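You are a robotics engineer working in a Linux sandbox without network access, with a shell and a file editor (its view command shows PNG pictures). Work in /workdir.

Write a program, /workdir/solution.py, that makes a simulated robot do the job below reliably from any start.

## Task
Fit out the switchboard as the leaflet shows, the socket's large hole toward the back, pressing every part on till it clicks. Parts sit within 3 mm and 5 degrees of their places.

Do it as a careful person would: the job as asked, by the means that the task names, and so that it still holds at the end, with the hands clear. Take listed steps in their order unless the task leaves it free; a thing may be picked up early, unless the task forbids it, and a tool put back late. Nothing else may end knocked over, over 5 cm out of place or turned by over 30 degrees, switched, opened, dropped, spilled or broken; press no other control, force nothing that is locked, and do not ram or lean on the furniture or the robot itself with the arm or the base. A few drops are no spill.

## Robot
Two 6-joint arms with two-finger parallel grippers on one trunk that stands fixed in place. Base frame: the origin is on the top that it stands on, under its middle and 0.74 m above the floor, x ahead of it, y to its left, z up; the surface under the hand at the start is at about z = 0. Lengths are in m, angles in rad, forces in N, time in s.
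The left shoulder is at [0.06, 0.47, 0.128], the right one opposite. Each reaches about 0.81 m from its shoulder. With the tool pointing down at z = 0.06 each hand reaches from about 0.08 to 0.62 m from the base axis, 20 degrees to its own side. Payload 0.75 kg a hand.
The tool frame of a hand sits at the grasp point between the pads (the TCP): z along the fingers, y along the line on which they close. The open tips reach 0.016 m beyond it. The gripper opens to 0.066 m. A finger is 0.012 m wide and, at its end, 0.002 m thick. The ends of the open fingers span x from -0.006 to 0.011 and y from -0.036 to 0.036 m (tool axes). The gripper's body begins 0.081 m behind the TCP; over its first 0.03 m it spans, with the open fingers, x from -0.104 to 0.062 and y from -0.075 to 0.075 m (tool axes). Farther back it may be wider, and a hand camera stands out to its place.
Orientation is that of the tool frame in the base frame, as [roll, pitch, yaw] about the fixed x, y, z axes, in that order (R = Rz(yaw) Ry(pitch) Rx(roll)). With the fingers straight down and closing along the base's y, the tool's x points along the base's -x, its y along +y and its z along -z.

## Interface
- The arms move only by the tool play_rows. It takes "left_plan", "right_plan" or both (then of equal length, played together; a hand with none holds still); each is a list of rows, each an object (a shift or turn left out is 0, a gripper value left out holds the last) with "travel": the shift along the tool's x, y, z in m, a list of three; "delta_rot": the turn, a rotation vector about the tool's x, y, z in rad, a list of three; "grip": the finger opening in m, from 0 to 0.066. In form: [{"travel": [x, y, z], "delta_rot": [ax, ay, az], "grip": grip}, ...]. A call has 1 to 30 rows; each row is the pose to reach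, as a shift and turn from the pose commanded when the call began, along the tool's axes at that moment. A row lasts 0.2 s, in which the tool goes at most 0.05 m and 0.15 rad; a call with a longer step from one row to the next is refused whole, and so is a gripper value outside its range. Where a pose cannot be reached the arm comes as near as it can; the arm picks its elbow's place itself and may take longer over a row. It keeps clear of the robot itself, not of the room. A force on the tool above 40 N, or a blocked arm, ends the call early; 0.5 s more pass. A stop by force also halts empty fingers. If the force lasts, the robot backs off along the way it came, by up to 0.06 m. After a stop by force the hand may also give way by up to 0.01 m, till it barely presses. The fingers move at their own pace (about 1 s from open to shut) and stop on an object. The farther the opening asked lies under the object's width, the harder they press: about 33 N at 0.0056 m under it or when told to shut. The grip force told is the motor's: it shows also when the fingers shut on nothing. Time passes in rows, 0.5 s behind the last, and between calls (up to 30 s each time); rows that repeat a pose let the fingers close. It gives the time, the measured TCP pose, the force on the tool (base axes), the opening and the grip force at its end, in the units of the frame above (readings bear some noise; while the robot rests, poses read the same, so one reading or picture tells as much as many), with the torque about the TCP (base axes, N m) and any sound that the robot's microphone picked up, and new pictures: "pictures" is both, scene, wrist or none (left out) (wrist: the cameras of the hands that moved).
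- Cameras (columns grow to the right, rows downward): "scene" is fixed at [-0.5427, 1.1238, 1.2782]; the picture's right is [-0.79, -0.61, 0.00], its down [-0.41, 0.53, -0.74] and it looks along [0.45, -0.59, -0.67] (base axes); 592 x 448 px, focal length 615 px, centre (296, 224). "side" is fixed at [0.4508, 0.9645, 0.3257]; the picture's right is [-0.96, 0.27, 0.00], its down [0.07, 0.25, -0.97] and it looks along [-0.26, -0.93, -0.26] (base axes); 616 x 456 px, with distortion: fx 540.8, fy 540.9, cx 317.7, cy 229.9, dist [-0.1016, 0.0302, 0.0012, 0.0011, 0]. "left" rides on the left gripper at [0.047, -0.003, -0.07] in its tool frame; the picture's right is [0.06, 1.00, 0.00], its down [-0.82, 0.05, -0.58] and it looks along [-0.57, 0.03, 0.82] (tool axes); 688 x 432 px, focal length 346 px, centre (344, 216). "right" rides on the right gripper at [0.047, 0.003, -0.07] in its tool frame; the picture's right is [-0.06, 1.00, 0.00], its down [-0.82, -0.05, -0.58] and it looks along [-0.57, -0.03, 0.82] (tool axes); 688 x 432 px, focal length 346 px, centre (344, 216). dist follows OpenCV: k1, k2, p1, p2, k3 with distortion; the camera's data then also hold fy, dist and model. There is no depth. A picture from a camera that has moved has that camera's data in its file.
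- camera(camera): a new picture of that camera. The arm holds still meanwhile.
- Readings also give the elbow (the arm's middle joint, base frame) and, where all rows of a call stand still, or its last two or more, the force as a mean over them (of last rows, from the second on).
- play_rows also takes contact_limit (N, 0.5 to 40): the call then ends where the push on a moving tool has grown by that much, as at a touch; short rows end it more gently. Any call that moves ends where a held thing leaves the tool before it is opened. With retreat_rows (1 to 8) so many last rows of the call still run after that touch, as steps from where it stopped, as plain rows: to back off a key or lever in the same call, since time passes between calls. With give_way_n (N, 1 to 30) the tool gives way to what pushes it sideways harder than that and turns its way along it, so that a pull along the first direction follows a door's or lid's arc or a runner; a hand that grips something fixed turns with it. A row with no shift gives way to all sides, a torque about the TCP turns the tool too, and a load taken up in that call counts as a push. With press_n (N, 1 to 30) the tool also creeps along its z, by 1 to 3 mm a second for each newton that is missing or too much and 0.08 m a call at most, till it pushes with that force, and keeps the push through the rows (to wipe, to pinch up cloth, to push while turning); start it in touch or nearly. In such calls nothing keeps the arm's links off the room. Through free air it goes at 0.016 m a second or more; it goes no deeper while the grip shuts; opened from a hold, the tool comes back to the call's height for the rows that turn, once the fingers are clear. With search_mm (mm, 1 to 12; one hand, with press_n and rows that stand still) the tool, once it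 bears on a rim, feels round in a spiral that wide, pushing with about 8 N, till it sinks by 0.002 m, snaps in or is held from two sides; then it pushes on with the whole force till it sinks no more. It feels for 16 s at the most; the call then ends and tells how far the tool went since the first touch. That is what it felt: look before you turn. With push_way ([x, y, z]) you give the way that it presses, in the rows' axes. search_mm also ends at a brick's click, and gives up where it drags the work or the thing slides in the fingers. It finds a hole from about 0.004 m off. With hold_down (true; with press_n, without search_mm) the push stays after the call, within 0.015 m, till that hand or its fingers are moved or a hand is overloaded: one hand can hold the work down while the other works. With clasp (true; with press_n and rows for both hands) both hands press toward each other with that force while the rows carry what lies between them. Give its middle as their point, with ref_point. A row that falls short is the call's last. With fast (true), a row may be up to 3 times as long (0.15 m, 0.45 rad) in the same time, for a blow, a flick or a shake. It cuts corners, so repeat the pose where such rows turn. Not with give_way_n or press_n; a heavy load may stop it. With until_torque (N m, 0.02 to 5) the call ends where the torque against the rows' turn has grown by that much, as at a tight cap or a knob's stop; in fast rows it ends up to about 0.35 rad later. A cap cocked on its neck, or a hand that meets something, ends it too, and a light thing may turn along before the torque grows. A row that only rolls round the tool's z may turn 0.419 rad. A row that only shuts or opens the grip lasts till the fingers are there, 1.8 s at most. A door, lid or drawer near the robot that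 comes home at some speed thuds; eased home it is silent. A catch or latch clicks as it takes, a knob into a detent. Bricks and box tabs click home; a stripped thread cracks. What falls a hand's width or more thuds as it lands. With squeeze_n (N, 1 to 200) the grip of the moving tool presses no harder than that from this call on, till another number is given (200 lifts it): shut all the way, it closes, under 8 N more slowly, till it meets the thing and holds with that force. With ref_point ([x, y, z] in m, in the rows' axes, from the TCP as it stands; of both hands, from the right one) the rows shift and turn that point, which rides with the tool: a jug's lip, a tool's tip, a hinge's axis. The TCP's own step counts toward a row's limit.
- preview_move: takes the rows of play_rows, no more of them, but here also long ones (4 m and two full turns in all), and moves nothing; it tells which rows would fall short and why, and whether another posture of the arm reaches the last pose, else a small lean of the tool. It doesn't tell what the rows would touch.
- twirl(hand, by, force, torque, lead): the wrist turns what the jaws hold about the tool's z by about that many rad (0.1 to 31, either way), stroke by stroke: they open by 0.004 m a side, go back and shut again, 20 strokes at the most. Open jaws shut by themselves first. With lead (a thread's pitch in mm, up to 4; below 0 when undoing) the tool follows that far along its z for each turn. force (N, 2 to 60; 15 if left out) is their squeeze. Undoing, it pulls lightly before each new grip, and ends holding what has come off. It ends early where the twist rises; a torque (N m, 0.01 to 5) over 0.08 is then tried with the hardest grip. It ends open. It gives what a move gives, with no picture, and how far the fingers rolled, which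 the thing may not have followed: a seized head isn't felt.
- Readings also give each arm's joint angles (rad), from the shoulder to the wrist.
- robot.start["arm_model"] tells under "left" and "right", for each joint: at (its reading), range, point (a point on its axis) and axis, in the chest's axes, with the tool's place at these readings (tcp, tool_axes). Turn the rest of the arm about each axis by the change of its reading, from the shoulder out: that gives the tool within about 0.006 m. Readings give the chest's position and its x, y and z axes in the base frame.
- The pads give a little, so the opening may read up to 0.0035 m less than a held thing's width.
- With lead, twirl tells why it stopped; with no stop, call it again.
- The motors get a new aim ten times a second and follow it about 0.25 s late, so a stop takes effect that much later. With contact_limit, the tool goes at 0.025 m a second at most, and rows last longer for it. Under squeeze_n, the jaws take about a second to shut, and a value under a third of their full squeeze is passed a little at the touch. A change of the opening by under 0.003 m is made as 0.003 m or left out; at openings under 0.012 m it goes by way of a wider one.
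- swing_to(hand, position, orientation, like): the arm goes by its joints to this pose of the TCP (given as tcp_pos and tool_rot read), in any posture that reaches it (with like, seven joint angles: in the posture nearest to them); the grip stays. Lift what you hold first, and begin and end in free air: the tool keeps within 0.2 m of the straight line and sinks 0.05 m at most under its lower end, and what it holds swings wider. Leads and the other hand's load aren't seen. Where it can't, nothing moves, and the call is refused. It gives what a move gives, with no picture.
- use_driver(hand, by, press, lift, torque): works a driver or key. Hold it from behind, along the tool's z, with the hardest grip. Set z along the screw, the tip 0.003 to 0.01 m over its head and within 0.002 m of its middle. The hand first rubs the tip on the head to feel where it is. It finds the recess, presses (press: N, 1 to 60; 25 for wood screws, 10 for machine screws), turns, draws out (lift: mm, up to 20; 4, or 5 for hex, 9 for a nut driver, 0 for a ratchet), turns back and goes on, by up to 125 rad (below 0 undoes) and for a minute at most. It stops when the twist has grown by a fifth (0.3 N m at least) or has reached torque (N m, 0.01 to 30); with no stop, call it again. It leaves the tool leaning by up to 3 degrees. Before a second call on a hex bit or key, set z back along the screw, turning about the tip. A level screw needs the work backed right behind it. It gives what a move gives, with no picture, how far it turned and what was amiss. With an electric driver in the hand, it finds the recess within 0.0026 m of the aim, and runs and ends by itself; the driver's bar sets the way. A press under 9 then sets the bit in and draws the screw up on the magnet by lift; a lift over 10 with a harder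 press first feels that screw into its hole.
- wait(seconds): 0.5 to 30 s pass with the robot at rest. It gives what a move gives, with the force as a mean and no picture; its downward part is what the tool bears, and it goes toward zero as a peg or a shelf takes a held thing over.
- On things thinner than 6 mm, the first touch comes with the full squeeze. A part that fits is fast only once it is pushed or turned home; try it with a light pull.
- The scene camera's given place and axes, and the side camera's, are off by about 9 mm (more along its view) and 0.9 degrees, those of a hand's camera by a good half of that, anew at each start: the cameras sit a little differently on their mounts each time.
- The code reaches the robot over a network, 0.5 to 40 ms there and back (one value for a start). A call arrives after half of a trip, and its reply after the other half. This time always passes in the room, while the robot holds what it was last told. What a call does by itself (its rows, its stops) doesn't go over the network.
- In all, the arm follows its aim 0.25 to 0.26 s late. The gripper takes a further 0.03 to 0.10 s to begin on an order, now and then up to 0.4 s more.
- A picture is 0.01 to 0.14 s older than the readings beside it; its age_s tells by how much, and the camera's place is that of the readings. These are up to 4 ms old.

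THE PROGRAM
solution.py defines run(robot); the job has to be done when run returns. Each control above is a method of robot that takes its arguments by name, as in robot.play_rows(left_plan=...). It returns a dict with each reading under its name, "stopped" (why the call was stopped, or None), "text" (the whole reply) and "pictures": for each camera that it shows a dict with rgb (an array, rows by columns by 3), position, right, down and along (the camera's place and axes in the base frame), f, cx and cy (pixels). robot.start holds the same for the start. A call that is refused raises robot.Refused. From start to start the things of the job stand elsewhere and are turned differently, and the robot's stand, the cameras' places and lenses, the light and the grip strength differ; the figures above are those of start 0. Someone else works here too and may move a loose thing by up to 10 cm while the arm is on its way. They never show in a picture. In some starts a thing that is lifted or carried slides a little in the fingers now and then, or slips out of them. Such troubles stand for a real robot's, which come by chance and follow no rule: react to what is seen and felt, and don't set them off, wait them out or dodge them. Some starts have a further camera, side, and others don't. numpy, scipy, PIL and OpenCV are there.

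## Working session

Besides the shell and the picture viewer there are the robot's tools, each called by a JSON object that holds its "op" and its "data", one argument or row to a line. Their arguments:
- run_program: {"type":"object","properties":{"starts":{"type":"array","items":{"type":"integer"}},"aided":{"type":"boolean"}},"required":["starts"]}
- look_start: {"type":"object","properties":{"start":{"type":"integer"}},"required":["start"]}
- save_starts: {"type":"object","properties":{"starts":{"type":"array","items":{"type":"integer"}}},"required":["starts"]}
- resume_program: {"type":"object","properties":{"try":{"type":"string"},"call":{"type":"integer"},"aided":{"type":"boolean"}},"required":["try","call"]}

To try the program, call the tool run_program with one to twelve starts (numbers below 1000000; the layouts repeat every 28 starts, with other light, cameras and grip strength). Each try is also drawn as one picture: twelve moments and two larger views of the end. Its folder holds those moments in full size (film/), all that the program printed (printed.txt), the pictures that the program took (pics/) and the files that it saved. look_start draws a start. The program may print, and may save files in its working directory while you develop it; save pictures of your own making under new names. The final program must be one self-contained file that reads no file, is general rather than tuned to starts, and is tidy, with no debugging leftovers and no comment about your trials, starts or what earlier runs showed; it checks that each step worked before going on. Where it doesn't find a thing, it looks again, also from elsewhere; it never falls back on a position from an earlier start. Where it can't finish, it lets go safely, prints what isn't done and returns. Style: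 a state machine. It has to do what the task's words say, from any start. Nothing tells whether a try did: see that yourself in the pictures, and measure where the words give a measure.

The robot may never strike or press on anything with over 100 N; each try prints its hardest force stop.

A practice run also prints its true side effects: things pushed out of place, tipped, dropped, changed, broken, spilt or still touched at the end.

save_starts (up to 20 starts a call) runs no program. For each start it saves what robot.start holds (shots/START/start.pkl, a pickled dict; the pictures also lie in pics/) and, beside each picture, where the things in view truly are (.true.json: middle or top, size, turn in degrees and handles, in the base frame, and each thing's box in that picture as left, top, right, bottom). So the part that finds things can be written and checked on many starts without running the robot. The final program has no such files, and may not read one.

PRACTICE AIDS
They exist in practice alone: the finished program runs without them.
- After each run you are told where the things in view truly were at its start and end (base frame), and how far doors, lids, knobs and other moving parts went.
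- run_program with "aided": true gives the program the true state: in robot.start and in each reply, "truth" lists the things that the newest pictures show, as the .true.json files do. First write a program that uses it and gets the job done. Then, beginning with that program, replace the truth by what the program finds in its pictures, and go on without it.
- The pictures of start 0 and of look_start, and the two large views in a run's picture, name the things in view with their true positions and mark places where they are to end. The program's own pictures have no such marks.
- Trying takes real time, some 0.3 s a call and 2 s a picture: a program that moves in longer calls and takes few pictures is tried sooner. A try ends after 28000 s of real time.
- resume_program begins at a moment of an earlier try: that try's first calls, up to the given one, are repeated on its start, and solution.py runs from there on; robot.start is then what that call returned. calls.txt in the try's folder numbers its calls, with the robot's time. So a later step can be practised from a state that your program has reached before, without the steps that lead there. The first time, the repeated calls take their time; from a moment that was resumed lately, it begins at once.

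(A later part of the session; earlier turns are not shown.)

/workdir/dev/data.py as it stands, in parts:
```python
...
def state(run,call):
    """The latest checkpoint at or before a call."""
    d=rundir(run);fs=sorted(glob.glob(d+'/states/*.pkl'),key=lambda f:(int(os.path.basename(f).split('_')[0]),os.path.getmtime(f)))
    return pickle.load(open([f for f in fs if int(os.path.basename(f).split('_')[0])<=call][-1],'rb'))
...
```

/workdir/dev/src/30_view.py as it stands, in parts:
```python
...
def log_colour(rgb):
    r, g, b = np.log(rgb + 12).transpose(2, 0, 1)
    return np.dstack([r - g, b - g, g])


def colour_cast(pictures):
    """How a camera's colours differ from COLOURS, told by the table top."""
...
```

View /tmp/a.png

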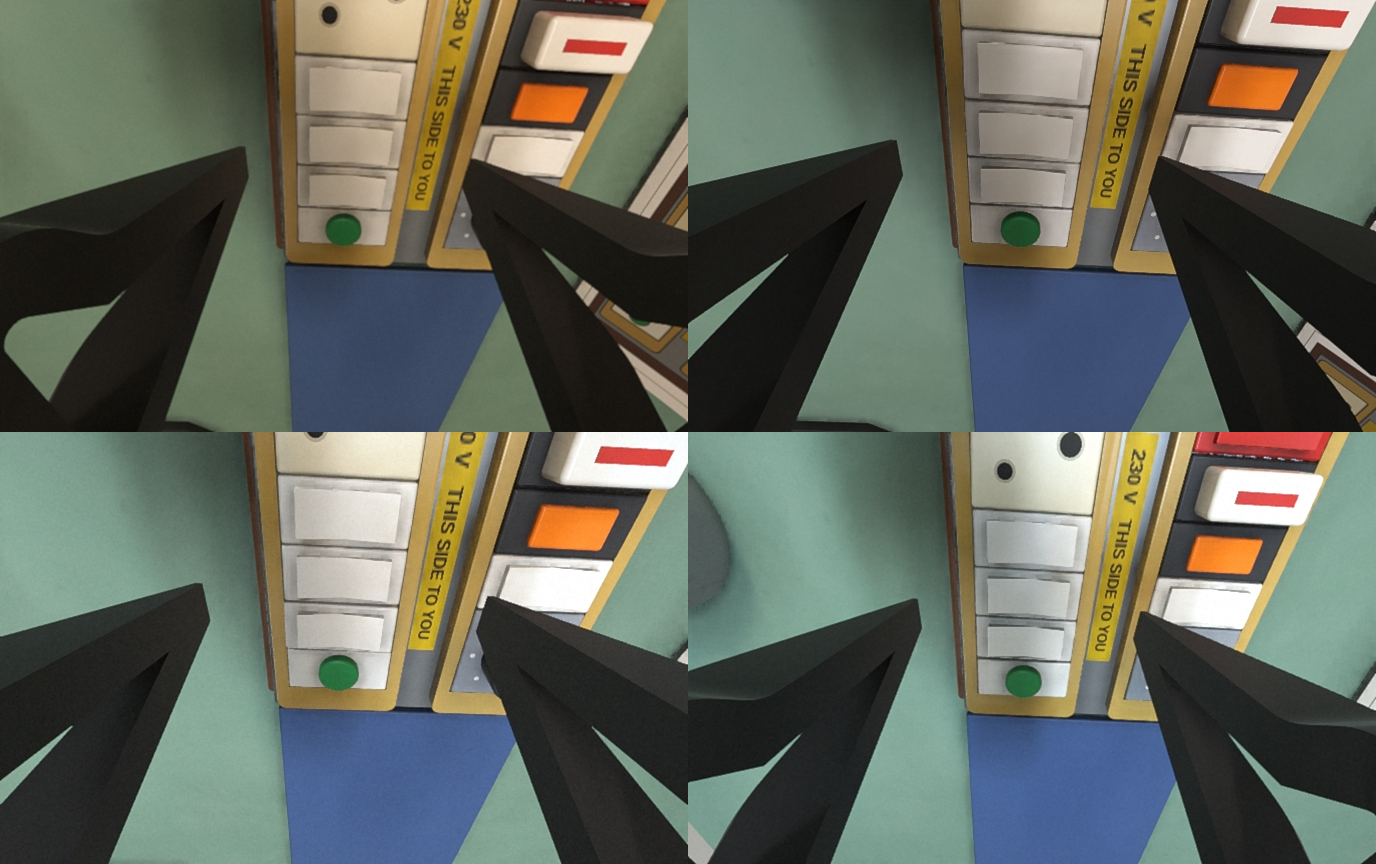

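{"op": "run_program", "data": {
  "starts": [1018,1019,1020,1021,1022,1023,1024,1025,1026,1041],
  "aided": false
}}

```text
start 1018: the program ran to its end; ended at 1468 s after 824 calls; force stops 0; side effects: none; picture: runs/031_start1018/film.png
truly, at the start (base frame, m): switchboard box middle [0.293, 0.007, 0.019], turned -90.0 degrees; red main switch middle [0.23, 0.331, 0.017], turned -59.0 degrees; black fuse base middle [0.384, -0.203, 0.019], turned 171.0 degrees; orange neon indicator middle [0.253, 0.203, 0.02], turned -90.0 degrees; white switch module middle [0.253, -0.137, 0.02], turned -90.0 degrees; grey fan regulator middle [0.191, -0.411, 0.018], turned -135.0 degrees; three pin socket module middle [0.253, 0.267, 0.019], turned -90.0 degrees; white switch module middle [0.282, 0.391, 0.017], turned -86.0 degrees; white switch module middle [0.348, 0.155, 0.02], turned -90.0 degrees; white switch module middle [0.401, -0.146, 0.015], turned -34.0 degrees; green bell push middle [0.253, -0.188, 0.021], turned -90.0 degrees; china fuse carrier middle [0.253, 0.153, 0.017], turned -90.0 degrees; black regulator knob middle [0.133, -0.302, 0.008], turned 34.0 degrees; gold cover frame middle [0.35, 0.297, 0.011], turned -90.0 degrees; gold cover frame middle [0.338, -0.389, 0.01], turned -92.0 degrees; switchboard leaflet middle [0.536, -0.097, 0.133], turned -90.0 degrees
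truly, at the end (base frame, m): switchboard box middle [0.293, 0.007, 0.019], turned -90.0 degrees; red main switch middle [0.331, 0.063, 0.037], turned 90.0 degrees; black fuse base middle [0.331, 0.041, 0.036], turned -90.0 degrees; orange neon indicator middle [0.331, 0.018, 0.037], turned 90.0 degrees; white switch module middle [0.255, -0.027, 0.037], turned -90.0 degrees; grey fan regulator middle [0.331, -0.038, 0.041], turned 90.0 degrees; three pin socket module middle [0.255, 0.052, 0.036], turned -90.0 degrees; white switch module middle [0.255, 0.018, 0.037], turned 90.0 degrees; white switch module middle [0.255, -0.004, 0.037], turned -90.0 degrees; white switch module middle [0.331, -0.004, 0.038], turned -90.0 degrees; green bell push middle [0.255, -0.049, 0.038], turned -90.0 degrees; china fuse carrier middle [0.332, 0.041, 0.051], turned 90.0 degrees; black regulator knob middle [0.331, -0.038, 0.056], turned -116.0 degrees; gold cover frame middle [0.255, 0.007, 0.043], turned -90.0 degrees; gold cover frame middle [0.331, 0.007, 0.043], turned 90.0 degrees; left module board middle [0.303, 0.267, 0.003], turned -90.0 degrees
step 1: the views of the box do not agree
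step 4: the switch is not where it was seen
step 4: the switch is not where it was seen
step 4: the switch is not where it was seen
step 4: the switch is not where it was seen
the switchboard is fitted out

start 1019: the program ran to its end; ended at 1169 s after 706 calls; force stops 0; side effects: none; picture: runs/031_start1019/film.png
truly, at the start (base frame, m): switchboard box middle [0.293, 0.007, 0.019], turned -90.0 degrees; red main switch middle [0.28, 0.371, 0.017], turned -15.0 degrees; black fuse base middle [0.387, -0.204, 0.019], turned -3.0 degrees; orange neon indicator middle [0.253, 0.203, 0.02], turned -90.0 degrees; white switch module middle [0.253, -0.137, 0.02], turned -90.0 degrees; grey fan regulator middle [0.134, -0.347, 0.018], turned 29.0 degrees; three pin socket module middle [0.253, 0.267, 0.019], turned -90.0 degrees; white switch module middle [0.213, 0.378, 0.016], turned -154.0 degrees; white switch module middle [0.348, 0.155, 0.02], turned -90.0 degrees; white switch module middle [0.348, -0.141, 0.02], turned -90.0 degrees; green bell push middle [0.253, -0.188, 0.021], turned -90.0 degrees; china fuse carrier middle [0.253, 0.153, 0.017], turned -90.0 degrees; black regulator knob middle [0.111, -0.283, 0.008], turned 180.0 degrees; gold cover frame middle [0.39, 0.388, 0.008], turned 98.0 degrees; gold cover frame middle [0.376, -0.346, 0.009], turned 88.0 degrees; switchboard leaflet middle [0.545, -0.085, 0.133], turned -96.0 degrees
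truly, at the end (base frame, m): switchboard box middle [0.293, 0.007, 0.019], turned -90.0 degrees; red main switch middle [0.331, 0.063, 0.037], turned 90.0 degrees; black fuse base middle [0.331, 0.041, 0.036], turned 90.0 degrees; orange neon indicator middle [0.331, 0.018, 0.037], turned 90.0 degrees; white switch module middle [0.255, -0.027, 0.037], turned -90.0 degrees; grey fan regulator middle [0.331, -0.038, 0.041], turned -90.0 degrees; three pin socket module middle [0.255, 0.052, 0.036], turned -90.0 degrees; white switch module middle [0.255, 0.018, 0.037], turned 90.0 degrees; white switch module middle [0.255, -0.004, 0.037], turned -90.0 degrees; white switch module middle [0.331, -0.004, 0.037], turned 90.0 degrees; green bell push middle [0.255, -0.049, 0.038], turned -90.0 degrees; china fuse carrier middle [0.332, 0.041, 0.051], turned 90.0 degrees; black regulator knob middle [0.331, -0.038, 0.056], turned 18.0 degrees; gold cover frame middle [0.255, 0.007, 0.043], turned 90.0 degrees; gold cover frame middle [0.331, 0.007, 0.043], turned 90.0 degrees; left module board middle [0.303, 0.267, 0.003], turned -90.0 degrees
step 13: the right arm was stopped
the switchboard is fitted out

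start 1020: the program ran to its end; ended at 1899 s after 834 calls; force stops 0; side effects: none; picture: runs/031_start1020/film.png
truly, at the start (base frame, m): switchboard box middle [0.293, -0.093, 0.019], turned -90.0 degrees; red main switch middle [0.253, 0.231, 0.02], turned -90.0 degrees; black fuse base middle [0.286, -0.339, 0.019], turned -171.0 degrees; orange neon indicator middle [0.253, 0.103, 0.02], turned -90.0 degrees; white switch module middle [0.208, -0.346, 0.015], turned -148.0 degrees; grey fan regulator middle [0.198, -0.424, 0.021], turned -32.0 degrees; three pin socket module middle [0.253, 0.167, 0.019], turned -90.0 degrees; white switch module middle [0.253, 0.283, 0.02], turned -90.0 degrees; white switch module middle [0.348, 0.055, 0.02], turned -90.0 degrees; white switch module middle [0.348, -0.241, 0.02], turned -90.0 degrees; green bell push middle [0.253, -0.288, 0.021], turned -90.0 degrees; china fuse carrier middle [0.253, 0.053, 0.017], turned -90.0 degrees; black regulator knob middle [0.298, -0.497, 0.011], turned 4.0 degrees; gold cover frame middle [0.35, 0.197, 0.011], turned -90.0 degrees; gold cover frame middle [0.35, -0.383, 0.011], turned -90.0 degrees; switchboard leaflet middle [0.56, 0.023, 0.133], turned -98.0 degrees
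truly, at the end (base frame, m): switchboard box middle [0.293, -0.093, 0.019], turned -90.0 degrees; red main switch middle [0.253, 0.231, 0.02], turned -90.0 degrees; black fuse base middle [0.286, -0.339, 0.019], turned -171.0 degrees; orange neon indicator middle [0.253, 0.103, 0.02], turned -90.0 degrees; white switch module middle [0.208, -0.346, 0.015], turned -148.0 degrees; grey fan regulator middle [0.198, -0.424, 0.021], turned -32.0 degrees; three pin socket module middle [0.253, 0.167, 0.019], turned -90.0 degrees; white switch module middle [0.253, 0.283, 0.02], turned -90.0 degrees; white switch module middle [0.348, 0.055, 0.02], turned -90.0 degrees; white switch module middle [0.348, -0.241, 0.02], turned -90.0 degrees; green bell push middle [0.253, -0.288, 0.021], turned -90.0 degrees; china fuse carrier middle [0.253, 0.053, 0.017], turned -90.0 degrees; black regulator knob middle [0.298, -0.497, 0.011], turned 4.0 degrees; gold cover frame middle [0.35, 0.197, 0.011], turned -90.0 degrees; gold cover frame middle [0.35, -0.383, 0.011], turned -90.0 degrees; right module board middle [0.303, -0.353, 0.003], turned -90.0 degrees
step 1: the right camera does not find the box
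step 1: the right camera does not find the box
step 1: the right camera does not find the box
step 1: the right camera does not find the box
step 1: the right camera does not find the box
step 1: the right camera does not find the box
step 1: the right camera does not find the box
step 1: the right camera does not find the box
step 1: the left hand finds no clear way
step 1: the left hand finds no clear way
step 1: the right camera does not find the box
step 1: the right camera does not find the box
step 1: the right camera does not find the box
step 1: the right camera does not find the box
step 1: the right camera does not find the box
step 1: the right camera does not find the box
step 1: the left hand finds no clear way
step 1: the left hand finds no clear way
step 1: the left hand finds no clear way
step 1: the left hand finds no clear way
step 1: the left hand finds no clear way
step 1: the left arm was stopped
step 1: the left hand finds no clear way
step 1: the left hand finds no clear way
step 1: the left hand finds no clear way
not done: main, base, neon, switch, regulator, socket, switch, switch, switch, bell, knob, carrier, frame, frame

start 1021: the program ran to its end; ended at 1083 s after 669 calls; force stops 0; side effects: none; picture: runs/031_start1021/film.png
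truly, at the start (base frame, m): switchboard box middle [0.292, -0.044, 0.019], turned -90.0 degrees; red main switch middle [0.309, 0.365, 0.015], turned 125.0 degrees; black fuse base middle [0.254, -0.29, 0.019], turned -90.0 degrees; orange neon indicator middle [0.251, 0.152, 0.02], turned -90.0 degrees; white switch module middle [0.254, -0.188, 0.02], turned -90.0 degrees; grey fan regulator middle [0.272, -0.437, 0.024], turned -144.0 degrees; three pin socket module middle [0.251, 0.216, 0.019], turned -90.0 degrees; white switch module middle [0.219, 0.298, 0.017], turned -136.0 degrees; white switch module middle [0.346, 0.104, 0.02], turned -90.0 degrees; white switch module middle [0.349, -0.192, 0.02], turned -90.0 degrees; green bell push middle [0.254, -0.239, 0.021], turned -90.0 degrees; china fuse carrier middle [0.251, 0.102, 0.017], turned -90.0 degrees; black regulator knob middle [0.137, -0.33, 0.008], turned 169.0 degrees; gold cover frame middle [0.347, 0.246, 0.011], turned -90.0 degrees; gold cover frame middle [0.372, -0.398, 0.01], turned 84.0 degrees; right module board middle [0.304, -0.304, 0.003], turned -90.0 degrees
truly, at the end (base frame, m): switchboard box middle [0.292, -0.044, 0.019], turned -90.0 degrees; red main switch middle [0.33, 0.012, 0.037], turned -90.0 degrees; black fuse base middle [0.33, -0.01, 0.036], turned -90.0 degrees; orange neon indicator middle [0.331, -0.033, 0.037], turned 90.0 degrees; white switch module middle [0.255, -0.078, 0.037], turned -90.0 degrees; grey fan regulator middle [0.331, -0.089, 0.041], turned -90.0 degrees; three pin socket module middle [0.254, 0.001, 0.036], turned -90.0 degrees; white switch module middle [0.255, -0.033, 0.037], turned 90.0 degrees; white switch module middle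 [0.255, -0.056, 0.037], turned 90.0 degrees; white switch module middle [0.331, -0.055, 0.038], turned 90.0 degrees; green bell push middle [0.255, -0.101, 0.038], turned -90.0 degrees; china fuse carrier middle [0.33, -0.01, 0.051], turned 91.0 degrees; black regulator knob middle [0.331, -0.089, 0.056], turned 40.0 degrees; gold cover frame middle [0.254, -0.044, 0.043], turned -89.0 degrees; gold cover frame middle [0.33, -0.044, 0.043], turned 90.0 degrees; right module board middle [0.304, -0.304, 0.003], turned -90.0 degrees
step 2: the base is not where it was seen
the switchboard is fitted out

start 1022: the program ran to its end; ended at 1056 s after 652 calls; force stops 0; side effects: none; picture: runs/031_start1022/film.png
truly, at the start (base frame, m): switchboard box middle [0.293, 0.007, 0.019], turned -90.0 degrees; red main switch middle [0.253, 0.331, 0.02], turned -90.0 degrees; black fuse base middle [0.359, -0.288, 0.019], turned 1.0 degrees; orange neon indicator middle [0.253, 0.203, 0.02], turned -90.0 degrees; white switch module middle [0.253, -0.137, 0.02], turned -90.0 degrees; grey fan regulator middle [0.221, -0.343, 0.024], turned -134.0 degrees; three pin socket module middle [0.253, 0.267, 0.019], turned -90.0 degrees; white switch module middle [0.24, 0.408, 0.016], turned 71.0 degrees; white switch module middle [0.348, 0.155, 0.02], turned -90.0 degrees; white switch module middle [0.397, -0.145, 0.015], turned -22.0 degrees; green bell push middle [0.253, -0.188, 0.021], turned -90.0 degrees; china fuse carrier middle [0.253, 0.153, 0.017], turned -90.0 degrees; black regulator knob middle [0.187, -0.41, 0.008], turned 157.0 degrees; gold cover frame middle [0.35, 0.297, 0.011], turned -90.0 degrees; gold cover frame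 middle [0.357, -0.402, 0.009], turned -28.0 degrees; left module board middle [0.303, 0.267, 0.003], turned -90.0 degrees
truly, at the end (base frame, m): switchboard box middle [0.293, 0.007, 0.019], turned -90.0 degrees; red main switch middle [0.331, 0.063, 0.037], turned -90.0 degrees; black fuse base middle [0.331, 0.041, 0.036], turned -90.0 degrees; orange neon indicator middle [0.331, 0.018, 0.037], turned 90.0 degrees; white switch module middle [0.255, -0.027, 0.037], turned -90.0 degrees; grey fan regulator middle [0.331, -0.038, 0.041], turned 90.0 degrees; three pin socket module middle [0.255, 0.052, 0.036], turned -90.0 degrees; white switch module middle [0.255, 0.018, 0.037], turned -90.0 degrees; white switch module middle [0.255, -0.004, 0.037], turned -90.0 degrees; white switch module middle [0.331, -0.004, 0.037], turned -90.0 degrees; green bell push middle [0.255, -0.049, 0.038], turned -90.0 degrees; china fuse carrier middle [0.332, 0.041, 0.051], turned 90.0 degrees; black regulator knob middle [0.331, -0.038, 0.056], turned 38.0 degrees; gold cover frame middle [0.255, 0.007, 0.043], turned -90.0 degrees; gold cover frame middle [0.331, 0.007, 0.043], turned 90.0 degrees; left module board middle [0.303, 0.267, 0.003], turned -90.0 degrees
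step 4: the switch is not where it was seen
the switchboard is fitted out

start 1023: the program ran to its end; ended at 1176 s after 731 calls; force stops 0; side effects: none; picture: runs/031_start1023/film.png
truly, at the start (base frame, m): switchboard box middle [0.243, 0.007, 0.019], turned -90.0 degrees; red main switch middle [0.175, 0.334, 0.017], turned 19.0 degrees; black fuse base middle [0.203, -0.239, 0.019], turned -90.0 degrees; orange neon indicator middle [0.203, 0.203, 0.02], turned -90.0 degrees; white switch module middle [0.203, -0.137, 0.02], turned -90.0 degrees; grey fan regulator middle [0.174, -0.384, 0.024], turned 73.0 degrees; three pin socket module middle [0.203, 0.267, 0.019], turned -90.0 degrees; white switch module middle [0.222, 0.417, 0.013], turned 71.0 degrees; white switch module middle [0.298, 0.155, 0.02], turned -90.0 degrees; white switch module middle [0.298, -0.141, 0.02], turned -90.0 degrees; green bell push middle [0.279, -0.307, 0.017], turned -24.0 degrees; china fuse carrier middle [0.203, 0.153, 0.017], turned -90.0 degrees; black regulator knob middle [0.113, -0.271, 0.008], turned 157.0 degrees; gold cover frame middle [0.314, 0.414, 0.009], turned 98.0 degrees; gold cover frame middle [0.309, -0.402, 0.008], turned 7.0 degrees; switchboard leaflet middle [0.492, 0.073, 0.133], turned -92.0 degrees
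truly, at the end (base frame, m): switchboard box middle [0.243, 0.007, 0.019], turned -90.0 degrees; red main switch middle [0.281, 0.063, 0.037], turned 90.0 degrees; black fuse base middle [0.281, 0.041, 0.036], turned 90.0 degrees; orange neon indicator middle [0.281, 0.018, 0.037], turned -90.0 degrees; white switch module middle [0.281, -0.004, 0.037], turned -90.0 degrees; grey fan regulator middle [0.281, -0.038, 0.041], turned -90.0 degrees; three pin socket module middle [0.205, 0.052, 0.036], turned -90.0 degrees; white switch module middle [0.205, -0.027, 0.037], turned 90.0 degrees; white switch module middle [0.205, 0.018, 0.037], turned -90.0 degrees; white switch module middle [0.205, -0.004, 0.037], turned -90.0 degrees; green bell push middle [0.205, -0.049, 0.038], turned -90.0 degrees; china fuse carrier middle [0.281, 0.041, 0.051], turned -90.0 degrees; black regulator knob middle [0.281, -0.038, 0.056], turned 7.0 degrees; gold cover frame middle [0.205, 0.007, 0.043], turned 90.0 degrees; gold cover frame middle [0.281, 0.007, 0.043], turned 90.0 degrees; left module board middle [0.252, 0.267, 0.003], turned -90.0 degrees
the switchboard is fitted out

start 1024: the program ran to its end; ended at 1226 s after 718 calls; force stops 0; side effects: none; picture: runs/031_start1024/film.png
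truly, at the start (base frame, m): switchboard box middle [0.293, 0.007, 0.019], turned -90.0 degrees; red main switch middle [0.273, 0.327, 0.017], turned 101.0 degrees; black fuse base middle [0.253, -0.239, 0.019], turned -90.0 degrees; orange neon indicator middle [0.253, 0.203, 0.02], turned -90.0 degrees; white switch module middle [0.253, -0.137, 0.02], turned -90.0 degrees; grey fan regulator middle [0.25, -0.416, 0.018], turned -14.0 degrees; three pin socket module middle [0.253, 0.267, 0.019], turned -90.0 degrees; white switch module middle [0.233, 0.391, 0.017], turned -100.0 degrees; white switch module middle [0.348, 0.155, 0.02], turned -90.0 degrees; white switch module middle [0.4, -0.172, 0.015], turned -29.0 degrees; green bell push middle [0.402, -0.232, 0.015], turned -26.0 degrees; china fuse carrier middle [0.253, 0.153, 0.017], turned -90.0 degrees; black regulator knob middle [0.171, -0.403, 0.008], turned -81.0 degrees; gold cover frame middle [0.35, 0.297, 0.011], turned -90.0 degrees; gold cover frame middle [0.399, -0.34, 0.01], turned 0.0 degrees; switchboard leaflet middle [0.528, 0.134, 0.133], turned -83.0 degrees
truly, at the end (base frame, m): switchboard box middle [0.293, 0.007, 0.019], turned -90.0 degrees; red main switch middle [0.331, 0.063, 0.038], turned -90.0 degrees; black fuse base middle [0.331, 0.041, 0.036], turned 90.0 degrees; orange neon indicator middle [0.331, 0.018, 0.037], turned 90.0 degrees; white switch module middle [0.331, -0.004, 0.037], turned 90.0 degrees; grey fan regulator middle [0.331, -0.038, 0.041], turned -90.0 degrees; three pin socket module middle [0.255, 0.052, 0.036], turned -90.0 degrees; white switch module middle [0.255, 0.018, 0.037], turned 90.0 degrees; white switch module middle [0.255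, -0.004, 0.037], turned 90.0 degrees; white switch module middle [0.255, -0.027, 0.037], turned -90.0 degrees; green bell push middle [0.255, -0.049, 0.039], turned -90.0 degrees; china fuse carrier middle [0.332, 0.041, 0.052], turned 90.0 degrees; black regulator knob middle [0.331, -0.038, 0.056], turned 75.0 degrees; gold cover frame middle [0.255, 0.007, 0.043], turned -90.0 degrees; gold cover frame middle [0.331, 0.007, 0.043], turned -90.0 degrees; left module board middle [0.303, 0.267, 0.003], turned -90.0 degrees
step 13: the right arm was stopped
the switchboard is fitted out

start 1025: the program ran to its end; ended at 1161 s after 676 calls; force stops 0; side effects: none; picture: runs/031_start1025/film.png
truly, at the start (base frame, m): switchboard box middle [0.297, 0.016, 0.019], turned -90.0 degrees; red main switch middle [0.231, 0.346, 0.017], turned -39.0 degrees; black fuse base middle [0.257, -0.229, 0.019], turned -90.0 degrees; orange neon indicator middle [0.258, 0.213, 0.02], turned -90.0 degrees; white switch module middle [0.257, -0.127, 0.02], turned -90.0 degrees; grey fan regulator middle [0.106, -0.266, 0.018], turned 91.0 degrees; three pin socket module middle [0.289, 0.352, 0.019], turned -96.0 degrees; white switch module middle [0.284, 0.409, 0.017], turned -93.0 degrees; white switch module middle [0.353, 0.164, 0.02], turned -90.0 degrees; white switch module middle [0.352, -0.132, 0.02], turned -90.0 degrees; green bell push middle [0.257, -0.178, 0.021], turned -90.0 degrees; china fuse carrier middle [0.258, 0.163, 0.017], turned -90.0 degrees; black regulator knob middle [0.126, -0.352, 0.008], turned -162.0 degrees; gold cover frame middle [0.355, 0.306, 0.011], turned -90.0 degrees; gold cover frame middle [0.353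, -0.274, 0.011], turned -90.0 degrees; left module board middle [0.308, 0.276, 0.003], turned -90.0 degrees
truly, at the end (base frame, m): switchboard box middle [0.36, 0.011, 0.019], turned -91.0 degrees; red main switch middle [0.398, 0.067, 0.037], turned -91.0 degrees; black fuse base middle [0.398, 0.044, 0.036], turned 89.0 degrees; orange neon indicator middle [0.398, 0.022, 0.037], turned 89.0 degrees; white switch module middle [0.321, -0.022, 0.037], turned 89.0 degrees; grey fan regulator middle [0.397, -0.035, 0.041], turned -91.0 degrees; three pin socket module middle [0.322, 0.056, 0.036], turned -91.0 degrees; white switch module middle [0.322, 0.023, 0.037], turned 89.0 degrees; white switch module middle [0.322, 0.0, 0.037], turned 89.0 degrees; white switch module middle [0.398, -0.001, 0.037], turned -91.0 degrees; green bell push middle [0.321, -0.045, 0.038], turned -91.0 degrees; china fuse carrier middle [0.398, 0.044, 0.051], turned 89.0 degrees; black regulator knob middle [0.397, -0.035, 0.056], turned 35.0 degrees; gold cover frame middle [0.322, 0.011, 0.043], turned -91.0 degrees; gold cover frame middle [0.398, 0.01, 0.043], turned 89.0 degrees; left module board middle [0.308, 0.276, 0.003], turned -90.0 degrees
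the switchboard is fitted out

start 1026: the program ran to its end; ended at 1092 s after 685 calls; force stops 0; side effects: none; picture: runs/031_start1026/film.png
truly, at the start (base frame, m): switchboard box middle [0.293, 0.007, 0.019], turned -90.0 degrees; red main switch middle [0.253, 0.331, 0.02], turned -90.0 degrees; black fuse base middle [0.253, -0.239, 0.019], turned -90.0 degrees; orange neon indicator middle [0.253, 0.203, 0.02], turned -90.0 degrees; white switch module middle [0.253, -0.137, 0.02], turned -90.0 degrees; grey fan regulator middle [0.185, -0.374, 0.018], turned 45.0 degrees; three pin socket module middle [0.253, 0.267, 0.019], turned -90.0 degrees; white switch module middle [0.253, 0.383, 0.02], turned -90.0 degrees; white switch module middle [0.348, 0.155, 0.02], turned -90.0 degrees; white switch module middle [0.404, -0.145, 0.014], turned -13.0 degrees; green bell push middle [0.253, -0.188, 0.021], turned -90.0 degrees; china fuse carrier middle [0.203, 0.393, 0.008], turned 177.0 degrees; black regulator knob middle [0.13, -0.268, 0.008], turned 138.0 degrees; gold cover frame middle [0.379, 0.389, 0.01], turned 16.0 degrees; gold cover frame middle [0.35, -0.283, 0.011], turned -90.0 degrees; right module board middle [0.303, -0.253, 0.003], turned -90.0 degrees
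truly, at the end (base frame, m): switchboard box middle [0.293, 0.007, 0.019], turned -90.0 degrees; red main switch middle [0.331, 0.063, 0.037], turned -90.0 degrees; black fuse base middle [0.331, 0.041, 0.036], turned 90.0 degrees; orange neon indicator middle [0.331, 0.018, 0.037], turned -90.0 degrees; white switch module middle [0.255, -0.027, 0.037], turned -90.0 degrees; grey fan regulator middle [0.331, -0.038, 0.041], turned -90.0 degrees; three pin socket module middle [0.255, 0.052, 0.036], turned -90.0 degrees; white switch module middle [0.255, 0.018, 0.037], turned -90.0 degrees; white switch module middle [0.255, -0.004, 0.037], turned -90.0 degrees; white switch module middle [0.331, -0.004, 0.038], turned -90.0 degrees; green bell push middle [0.255, -0.049, 0.038], turned -90.0 degrees; china fuse carrier middle [0.331, 0.041, 0.052], turned 90.0 degrees; black regulator knob middle [0.331, -0.038, 0.056], turned -6.0 degrees; gold cover frame middle [0.255, 0.007, 0.043], turned -90.0 degrees; gold cover frame middle [0.331, 0.007, 0.043], turned 90.0 degrees; left module board middle [0.304, 0.267, 0.003], turned -90.0 degrees
the switchboard is fitted out

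start 1041: the program ran to its end; ended at 1131 s after 678 calls; force stops 0; side effects: none; picture: runs/031_start1041/film.png
truly, at the start (base frame, m): switchboard box middle [0.293, 0.007, 0.019], turned -90.0 degrees; red main switch middle [0.253, 0.331, 0.02], turned -90.0 degrees; black fuse base middle [0.253, -0.239, 0.019], turned -90.0 degrees; orange neon indicator middle [0.253, 0.203, 0.02], turned -90.0 degrees; white switch module middle [0.253, -0.137, 0.02], turned -90.0 degrees; grey fan regulator middle [0.144, -0.296, 0.018], turned 172.0 degrees; three pin socket module middle [0.253, 0.267, 0.019], turned -90.0 degrees; white switch module middle [0.243, 0.413, 0.015], turned 90.0 degrees; white switch module middle [0.348, 0.155, 0.02], turned -90.0 degrees; white switch module middle [0.4, -0.158, 0.015], turned 32.0 degrees; green bell push middle [0.253, -0.188, 0.021], turned -90.0 degrees; china fuse carrier middle [0.253, 0.153, 0.017], turned -90.0 degrees; black regulator knob middle [0.283, -0.395, 0.012], turned 9.0 degrees; gold cover frame middle [0.35, 0.297, 0.011], turned -90.0 degrees; gold cover frame middle [0.347, -0.391, 0.01], turned 90.0 degrees; left module board middle [0.303, 0.267, 0.003], turned -90.0 degrees
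truly, at the end (base frame, m): switchboard box middle [0.293, 0.007, 0.019], turned -90.0 degrees; red main switch middle [0.331, 0.063, 0.037], turned -90.0 degrees; black fuse base middle [0.331, 0.041, 0.036], turned 90.0 degrees; orange neon indicator middle [0.331, 0.018, 0.037], turned 90.0 degrees; white switch module middle [0.331, -0.004, 0.037], turned 90.0 degrees; grey fan regulator middle [0.331, -0.038, 0.041], turned 90.0 degrees; three pin socket module middle [0.255, 0.052, 0.036], turned -90.0 degrees; white switch module middle [0.255, 0.018, 0.037], turned 90.0 degrees; white switch module middle [0.255, -0.004, 0.037], turned -90.0 degrees; white switch module middle [0.255, -0.027, 0.037], turned -90.0 degrees; green bell push middle [0.255, -0.049, 0.038], turned -90.0 degrees; china fuse carrier middle [0.331, 0.041, 0.051], turned 90.0 degrees; black regulator knob middle [0.331, -0.038, 0.056], turned 137.0 degrees; gold cover frame middle [0.255, 0.007, 0.043], turned -90.0 degrees; gold cover frame middle [0.331, 0.007, 0.043], turned 90.0 degrees; left module board middle [0.303, 0.267, 0.003], turned -90.0 degrees
step 5: the regulator does not lie as it seemed to
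step 5: the regulator is not where it was seen
the switchboard is fitted out
```

```bash
cd /workdir; ls runs/031_start1020/pics | grep png | head -40 | tr '\n' ' '; python3 - <<'E'
import cv2,glob,numpy as np
fs=sorted(glob.glob('runs/031_start1020/pics/*.png'),key=lambda f:int(f.split('/')[-1].split('_')[0]))
fs=[f for f in fs if 'left' in f or 'right' in f][:18]
ims=[]
for f in fs[2:18]:
    i=cv2.resize(cv2.imread(f),(430,270));cv2.putText(i,f.split('/')[-1],(5,15),0,.5,(0,255,255));ims.append(i)
cv2.imwrite('/tmp/a.png',np.vstack([np.hstack(ims[k:k+4]) for k in range(0,16,4)]))
E
cat runs/031_start1020/pics/000_right.json | head -c 600
```

```text
000_left.png 000_right.png 000_scene.png 000_side.png 005_left.png 008_left.png 013_right.png 015_right.png 023_left.png 026_left.png 028_left.png 031_left.png 033_left.png 036_left.png 043_right.png 046_right.png 048_right.png 051_right.png 054_right.png 056_right.png 062_left.png 065_left.png 070_right.png 072_right.png 080_left.png 082_left.png 085_left.png 087_left.png 090_left.png 092_left.png 099_right.png 101_right.png 104_right.png 106_right.png 108_right.png 111_right.png 116_left.png 118_left.png 123_right.png 125_right.png {"position": [0.2938, -0.2885, 0.3279], "right": [0.0587, 0.9982, -0.0102], "down": [0.8226, -0.0427, 0.567], "along": [0.5655, -0.0417, -0.8236], "f": 345.9, "cx": 344.0, "cy": 216.0, "age_s": 0.013}
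```

View /tmp/a.png

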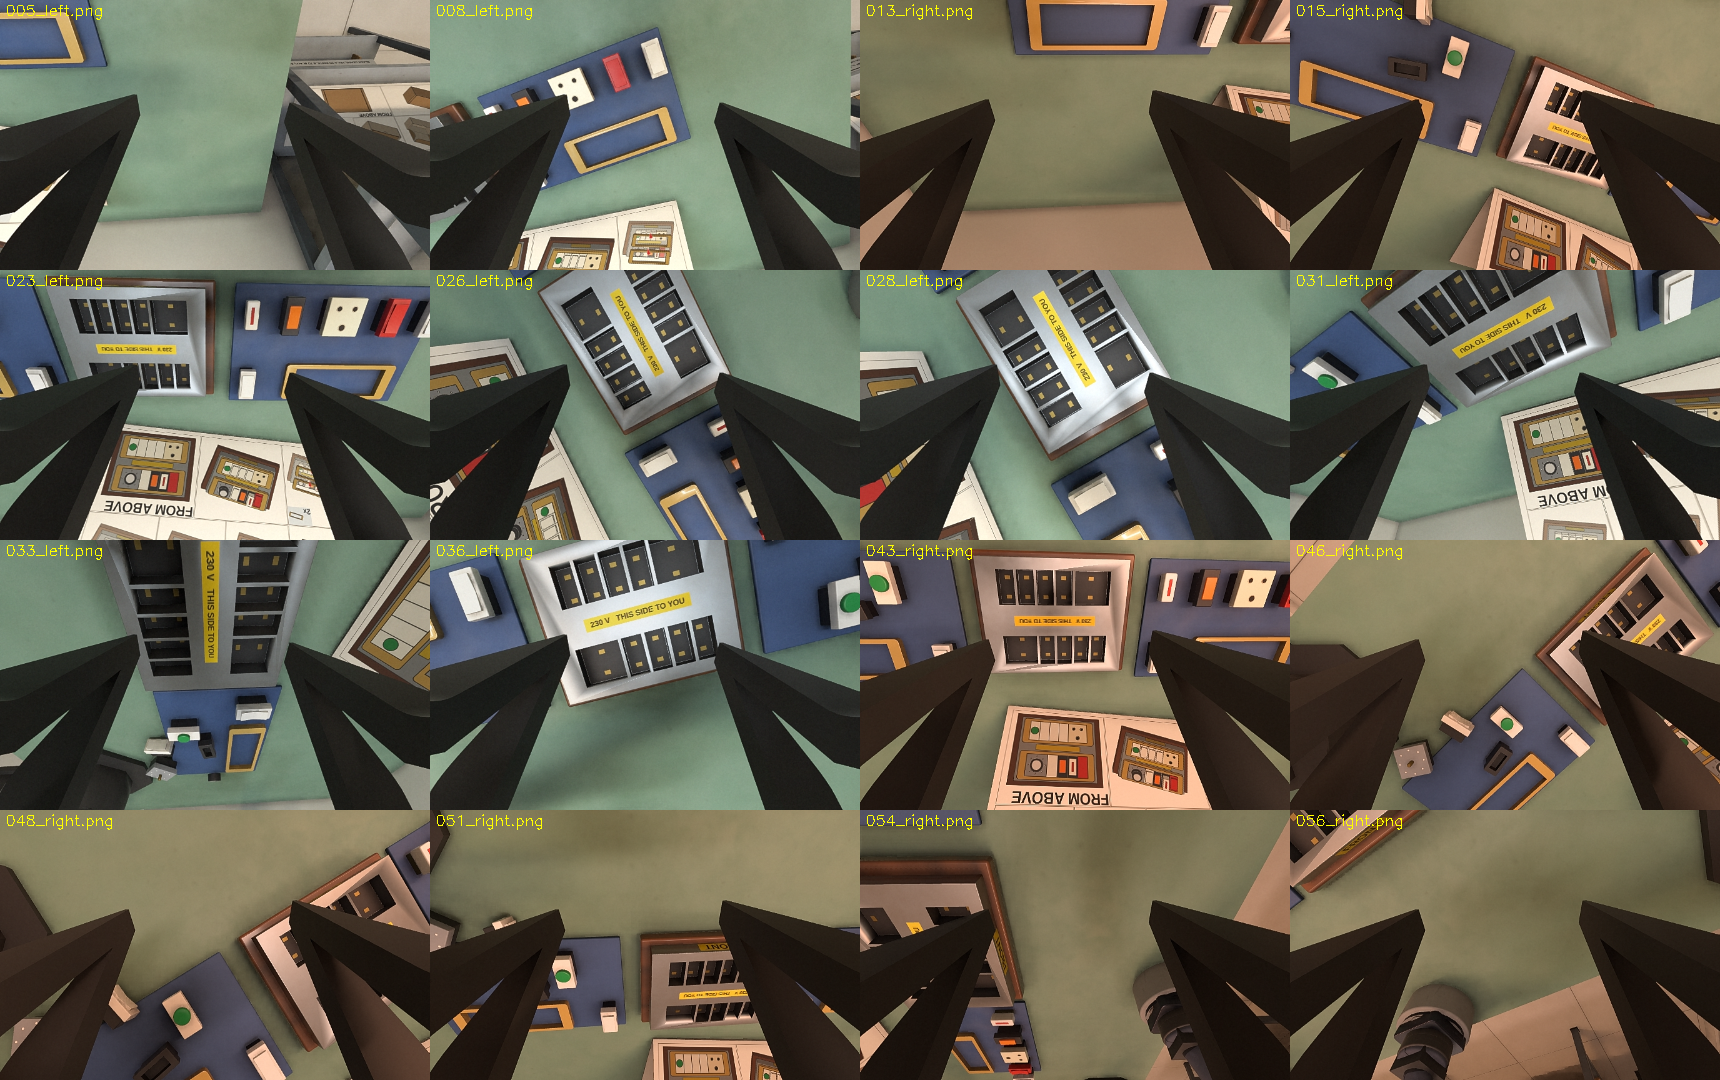

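```bash
cd /workdir/dev; cat > q62.py <<'E'
from data import *
def load_pic(f): return dict(rgb=cv2.imread(f)[:,:,::-1].copy())
d='/workdir/runs/031_start1020/pics/'
for h,fs in (('left',(5,8)),('right',(13,15))):
    P=[load_pic(d+'%03d_%s.png'%(k,h)) for k in fs]
    print(h,'cast',colour_cast(P).round(3),'table patch',log_colour(P[0]['rgb'].astype(np.float32))[150:200,300:380].mean((0,1)).round(3))
import glob
C=[]
for r in sorted(glob.glob('/workdir/runs/02[4-9]_start*')):
    try: s=state(os.path.basename(r),200)
    except Exception as e: continue
    C+=[a['cast'] for a in s['arms']]
C=np.array(C);print(len(C));print(np.percentile(C,[0,2,10,50,90,98,100],axis=0).round(3));print(C.std(0),np.corrcoef(C.T).round(2))
E
python3 q62.py; ls /workdir/shots | wc -l; du -sh /workdir/shots /workdir/runs; df -h /workdir | tail -1
```

```text
left cast [ 0.02 -0.04  0.12] table patch [-0.14 -0.17  5.14]
right cast [ 0.    0.   -0.15] table patch [ 0.04 -0.27  4.94]
108
[[-0.07 -0.08 -0.16]
 [-0.06 -0.07 -0.15]
 [-0.04 -0.04 -0.1 ]
 [ 0.   -0.01  0.01]
 [ 0.05  0.03  0.18]
 [ 0.08  0.05  0.25]
 [ 0.11  0.06  0.28]]
[0.03 0.03 0.1 ] [[ 1.   -0.76  0.06]
 [-0.76  1.   -0.02]
 [ 0.06 -0.02  1.  ]]
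30
146M	/workdir/shots
20G	/workdir/runs
/dev/vda        252G   26G   56G  32% /
```

{"op": "save_starts", "data": {
  "starts": [200,201,202,203,204,205,206,207,208,209,210,211,212,213,214,215,216,217,218,1020]
}}

```text
shots/200: start.pkl, pics/000_scene.true.json, pics/000_right.true.json, pics/000_left.true.json, pics/000_side.true.json
shots/201: start.pkl, pics/000_scene.true.json, pics/000_right.true.json, pics/000_left.true.json, pics/000_side.true.json
shots/202: start.pkl, pics/000_scene.true.json, pics/000_right.true.json, pics/000_left.true.json, pics/000_side.true.json
shots/203: start.pkl, pics/000_scene.true.json, pics/000_right.true.json, pics/000_left.true.json, pics/000_side.true.json
shots/204: start.pkl, pics/000_scene.true.json, pics/000_right.true.json, pics/000_left.true.json, pics/000_side.true.json
shots/205: start.pkl, pics/000_scene.true.json, pics/000_right.true.json, pics/000_left.true.json, pics/000_side.true.json
shots/206: start.pkl, pics/000_scene.true.json, pics/000_right.true.json, pics/000_left.true.json, pics/000_side.true.json
shots/207: start.pkl, pics/000_scene.true.json, pics/000_right.true.json, pics/000_left.true.json, pics/000_side.true.json
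shots/208: start.pkl, pics/000_scene.true.json, pics/000_right.true.json, pics/000_left.true.json, pics/000_side.true.json
shots/209: start.pkl, pics/000_scene.true.json, pics/000_right.true.json, pics/000_left.true.json, pics/000_side.true.json
shots/210: start.pkl, pics/000_scene.true.json, pics/000_right.true.json, pics/000_left.true.json, pics/000_side.true.json
shots/211: start.pkl, pics/000_scene.true.json, pics/000_right.true.json, pics/000_left.true.json, pics/000_side.true.json
shots/212: start.pkl, pics/000_scene.true.json, pics/000_right.true.json, pics/000_left.true.json, pics/000_side.true.json
shots/213: start.pkl, pics/000_scene.true.json, pics/000_right.true.json, pics/000_left.true.json, pics/000_side.true.json
shots/214: start.pkl, pics/000_scene.true.json, pics/000_right.true.json, pics/000_left.true.json, pics/000_side.true.json
shots/215: start.pkl, pics/000_scene.true.json, pics/000_right.true.json, pics/000_left.true.json, pics/000_side.true.json
shots/216: start.pkl, pics/000_scene.true.json, pics/000_right.true.json, pics/000_left.true.json, pics/000_side.true.json
shots/217: start.pkl, pics/000_scene.true.json, pics/000_right.true.json, pics/000_left.true.json, pics/000_side.true.json
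shots/218: start.pkl, pics/000_scene.true.json, pics/000_right.true.json, pics/000_left.true.json, pics/000_side.true.json
shots/1020: start.pkl, pics/000_scene.true.json, pics/000_right.true.json, pics/000_left.true.json, pics/000_side.true.json
```

```bash
ls /workdir/shots/200 /workdir/shots/200/pics
```

```text
/workdir/shots/200:
pics
start.pkl

/workdir/shots/200/pics:
000_left.json
000_left.png
000_left.true.json
000_right.json
000_right.png
000_right.true.json
000_scene.json
000_scene.png
000_scene.true.json
000_side.json
000_side.png
000_side.true.json
```

{"op": "save_starts", "data": {
  "starts": [219,220,221,222,223,224,225,226,227,228,229,230,231,232,233,234,235,236,237,238]
}}

```text
shots/219: start.pkl, pics/000_scene.true.json, pics/000_right.true.json, pics/000_left.true.json, pics/000_side.true.json
shots/220: start.pkl, pics/000_scene.true.json, pics/000_right.true.json, pics/000_left.true.json, pics/000_side.true.json
shots/221: start.pkl, pics/000_scene.true.json, pics/000_right.true.json, pics/000_left.true.json, pics/000_side.true.json
shots/222: start.pkl, pics/000_scene.true.json, pics/000_right.true.json, pics/000_left.true.json, pics/000_side.true.json
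shots/223: start.pkl, pics/000_scene.true.json, pics/000_right.true.json, pics/000_left.true.json, pics/000_side.true.json
shots/224: start.pkl, pics/000_scene.true.json, pics/000_right.true.json, pics/000_left.true.json, pics/000_side.true.json
shots/225: start.pkl, pics/000_scene.true.json, pics/000_right.true.json, pics/000_left.true.json, pics/000_side.true.json
shots/226: start.pkl, pics/000_scene.true.json, pics/000_right.true.json, pics/000_left.true.json, pics/000_side.true.json
shots/227: start.pkl, pics/000_scene.true.json, pics/000_right.true.json, pics/000_left.true.json, pics/000_side.true.json
shots/228: start.pkl, pics/000_scene.true.json, pics/000_right.true.json, pics/000_left.true.json, pics/000_side.true.json
shots/229: start.pkl, pics/000_scene.true.json, pics/000_right.true.json, pics/000_left.true.json, pics/000_side.true.json
shots/230: start.pkl, pics/000_scene.true.json, pics/000_right.true.json, pics/000_left.true.json, pics/000_side.true.json
shots/231: start.pkl, pics/000_scene.true.json, pics/000_right.true.json, pics/000_left.true.json, pics/000_side.true.json
shots/232: start.pkl, pics/000_scene.true.json, pics/000_right.true.json, pics/000_left.true.json, pics/000_side.true.json
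shots/233: start.pkl, pics/000_scene.true.json, pics/000_right.true.json, pics/000_left.true.json, pics/000_side.true.json
shots/234: start.pkl, pics/000_scene.true.json, pics/000_right.true.json, pics/000_left.true.json, pics/000_side.true.json
shots/235: start.pkl, pics/000_scene.true.json, pics/000_right.true.json, pics/000_left.true.json, pics/000_side.true.json
shots/236: start.pkl, pics/000_scene.true.json, pics/000_right.true.json, pics/000_left.true.json, pics/000_side.true.json
shots/237: start.pkl, pics/000_scene.true.json, pics/000_right.true.json, pics/000_left.true.json, pics/000_side.true.json
shots/238: start.pkl, pics/000_scene.true.json, pics/000_right.true.json, pics/000_left.true.json, pics/000_side.true.json
```

{"op": "save_starts", "data": {
  "starts": [239,240,241,242,243,244,245,246,247,248,249,250,251,252,253,254,255,256,257,258]
}}

```text
shots/239: start.pkl, pics/000_scene.true.json, pics/000_right.true.json, pics/000_left.true.json, pics/000_side.true.json
shots/240: start.pkl, pics/000_scene.true.json, pics/000_right.true.json, pics/000_left.true.json, pics/000_side.true.json
shots/241: start.pkl, pics/000_scene.true.json, pics/000_right.true.json, pics/000_left.true.json, pics/000_side.true.json
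shots/242: start.pkl, pics/000_scene.true.json, pics/000_right.true.json, pics/000_left.true.json, pics/000_side.true.json
shots/243: start.pkl, pics/000_scene.true.json, pics/000_right.true.json, pics/000_left.true.json, pics/000_side.true.json
shots/244: start.pkl, pics/000_scene.true.json, pics/000_right.true.json, pics/000_left.true.json, pics/000_side.true.json
shots/245: start.pkl, pics/000_scene.true.json, pics/000_right.true.json, pics/000_left.true.json, pics/000_side.true.json
shots/246: start.pkl, pics/000_scene.true.json, pics/000_right.true.json, pics/000_left.true.json, pics/000_side.true.json
shots/247: start.pkl, pics/000_scene.true.json, pics/000_right.true.json, pics/000_left.true.json, pics/000_side.true.json
shots/248: start.pkl, pics/000_scene.true.json, pics/000_right.true.json, pics/000_left.true.json, pics/000_side.true.json
shots/249: start.pkl, pics/000_scene.true.json, pics/000_right.true.json, pics/000_left.true.json, pics/000_side.true.json
shots/250: start.pkl, pics/000_scene.true.json, pics/000_right.true.json, pics/000_left.true.json, pics/000_side.true.json
shots/251: start.pkl, pics/000_scene.true.json, pics/000_right.true.json, pics/000_left.true.json, pics/000_side.true.json
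shots/252: start.pkl, pics/000_scene.true.json, pics/000_right.true.json, pics/000_left.true.json, pics/000_side.true.json
shots/253: start.pkl, pics/000_scene.true.json, pics/000_right.true.json, pics/000_left.true.json, pics/000_side.true.json
shots/254: start.pkl, pics/000_scene.true.json, pics/000_right.true.json, pics/000_left.true.json, pics/000_side.true.json
shots/255: start.pkl, pics/000_scene.true.json, pics/000_right.true.json, pics/000_left.true.json, pics/000_side.true.json
shots/256: start.pkl, pics/000_scene.true.json, pics/000_right.true.json, pics/000_left.true.json, pics/000_side.true.json
shots/257: start.pkl, pics/000_scene.true.json, pics/000_right.true.json, pics/000_left.true.json, pics/000_side.true.json
shots/258: start.pkl, pics/000_scene.true.json, pics/000_right.true.json, pics/000_left.true.json, pics/000_side.true.json
```

{"op": "save_starts", "data": {
  "starts": [259,260,261,262,263,264,265,266,267,268,269,270,271,272,273,274,275,276,277,278]
}}

```text
shots/259: start.pkl, pics/000_scene.true.json, pics/000_right.true.json, pics/000_left.true.json, pics/000_side.true.json
shots/260: start.pkl, pics/000_scene.true.json, pics/000_right.true.json, pics/000_left.true.json, pics/000_side.true.json
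shots/261: start.pkl, pics/000_scene.true.json, pics/000_right.true.json, pics/000_left.true.json, pics/000_side.true.json
shots/262: start.pkl, pics/000_scene.true.json, pics/000_right.true.json, pics/000_left.true.json, pics/000_side.true.json
shots/263: start.pkl, pics/000_scene.true.json, pics/000_right.true.json, pics/000_left.true.json, pics/000_side.true.json
shots/264: start.pkl, pics/000_scene.true.json, pics/000_right.true.json, pics/000_left.true.json, pics/000_side.true.json
shots/265: start.pkl, pics/000_scene.true.json, pics/000_right.true.json, pics/000_left.true.json, pics/000_side.true.json
shots/266: start.pkl, pics/000_scene.true.json, pics/000_right.true.json, pics/000_left.true.json, pics/000_side.true.json
shots/267: start.pkl, pics/000_scene.true.json, pics/000_right.true.json, pics/000_left.true.json, pics/000_side.true.json
shots/268: start.pkl, pics/000_scene.true.json, pics/000_right.true.json, pics/000_left.true.json, pics/000_side.true.json
shots/269: start.pkl, pics/000_scene.true.json, pics/000_right.true.json, pics/000_left.true.json, pics/000_side.true.json
shots/270: start.pkl, pics/000_scene.true.json, pics/000_right.true.json, pics/000_left.true.json, pics/000_side.true.json
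shots/271: start.pkl, pics/000_scene.true.json, pics/000_right.true.json, pics/000_left.true.json, pics/000_side.true.json
shots/272: start.pkl, pics/000_scene.true.json, pics/000_right.true.json, pics/000_left.true.json, pics/000_side.true.json
shots/273: start.pkl, pics/000_scene.true.json, pics/000_right.true.json, pics/000_left.true.json, pics/000_side.true.json
shots/274: start.pkl, pics/000_scene.true.json, pics/000_right.true.json, pics/000_left.true.json, pics/000_side.true.json
shots/275: start.pkl, pics/000_scene.true.json, pics/000_right.true.json, pics/000_left.true.json, pics/000_side.true.json
shots/276: start.pkl, pics/000_scene.true.json, pics/000_right.true.json, pics/000_left.true.json, pics/000_side.true.json
shots/277: start.pkl, pics/000_scene.true.json, pics/000_right.true.json, pics/000_left.true.json, pics/000_side.true.json
shots/278: start.pkl, pics/000_scene.true.json, pics/000_right.true.json, pics/000_left.true.json, pics/000_side.true.json
```

{"op": "save_starts", "data": {
  "starts": [279,280,281,282,283,284,285,286,287,288,289,290,291,292,293,294,295,296,297,298]
}}

```text
shots/279: start.pkl, pics/000_scene.true.json, pics/000_right.true.json, pics/000_left.true.json, pics/000_side.true.json
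shots/280: start.pkl, pics/000_scene.true.json, pics/000_right.true.json, pics/000_left.true.json, pics/000_side.true.json
shots/281: start.pkl, pics/000_scene.true.json, pics/000_right.true.json, pics/000_left.true.json, pics/000_side.true.json
shots/282: start.pkl, pics/000_scene.true.json, pics/000_right.true.json, pics/000_left.true.json, pics/000_side.true.json
shots/283: start.pkl, pics/000_scene.true.json, pics/000_right.true.json, pics/000_left.true.json, pics/000_side.true.json
shots/284: start.pkl, pics/000_scene.true.json, pics/000_right.true.json, pics/000_left.true.json, pics/000_side.true.json
shots/285: start.pkl, pics/000_scene.true.json, pics/000_right.true.json, pics/000_left.true.json, pics/000_side.true.json
shots/286: start.pkl, pics/000_scene.true.json, pics/000_right.true.json, pics/000_left.true.json, pics/000_side.true.json
shots/287: start.pkl, pics/000_scene.true.json, pics/000_right.true.json, pics/000_left.true.json, pics/000_side.true.json
shots/288: start.pkl, pics/000_scene.true.json, pics/000_right.true.json, pics/000_left.true.json, pics/000_side.true.json
shots/289: start.pkl, pics/000_scene.true.json, pics/000_right.true.json, pics/000_left.true.json, pics/000_side.true.json
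shots/290: start.pkl, pics/000_scene.true.json, pics/000_right.true.json, pics/000_left.true.json, pics/000_side.true.json
shots/291: start.pkl, pics/000_scene.true.json, pics/000_right.true.json, pics/000_left.true.json, pics/000_side.true.json
shots/292: start.pkl, pics/000_scene.true.json, pics/000_right.true.json, pics/000_left.true.json, pics/000_side.true.json
shots/293: start.pkl, pics/000_scene.true.json, pics/000_right.true.json, pics/000_left.true.json, pics/000_side.true.json
shots/294: start.pkl, pics/000_scene.true.json, pics/000_right.true.json, pics/000_left.true.json, pics/000_side.true.json
shots/295: start.pkl, pics/000_scene.true.json, pics/000_right.true.json, pics/000_left.true.json, pics/000_side.true.json
shots/296: start.pkl, pics/000_scene.true.json, pics/000_right.true.json, pics/000_left.true.json, pics/000_side.true.json
shots/297: start.pkl, pics/000_scene.true.json, pics/000_right.true.json, pics/000_left.true.json, pics/000_side.true.json
shots/298: start.pkl, pics/000_scene.true.json, pics/000_right.true.json, pics/000_left.true.json, pics/000_side.true.json
```

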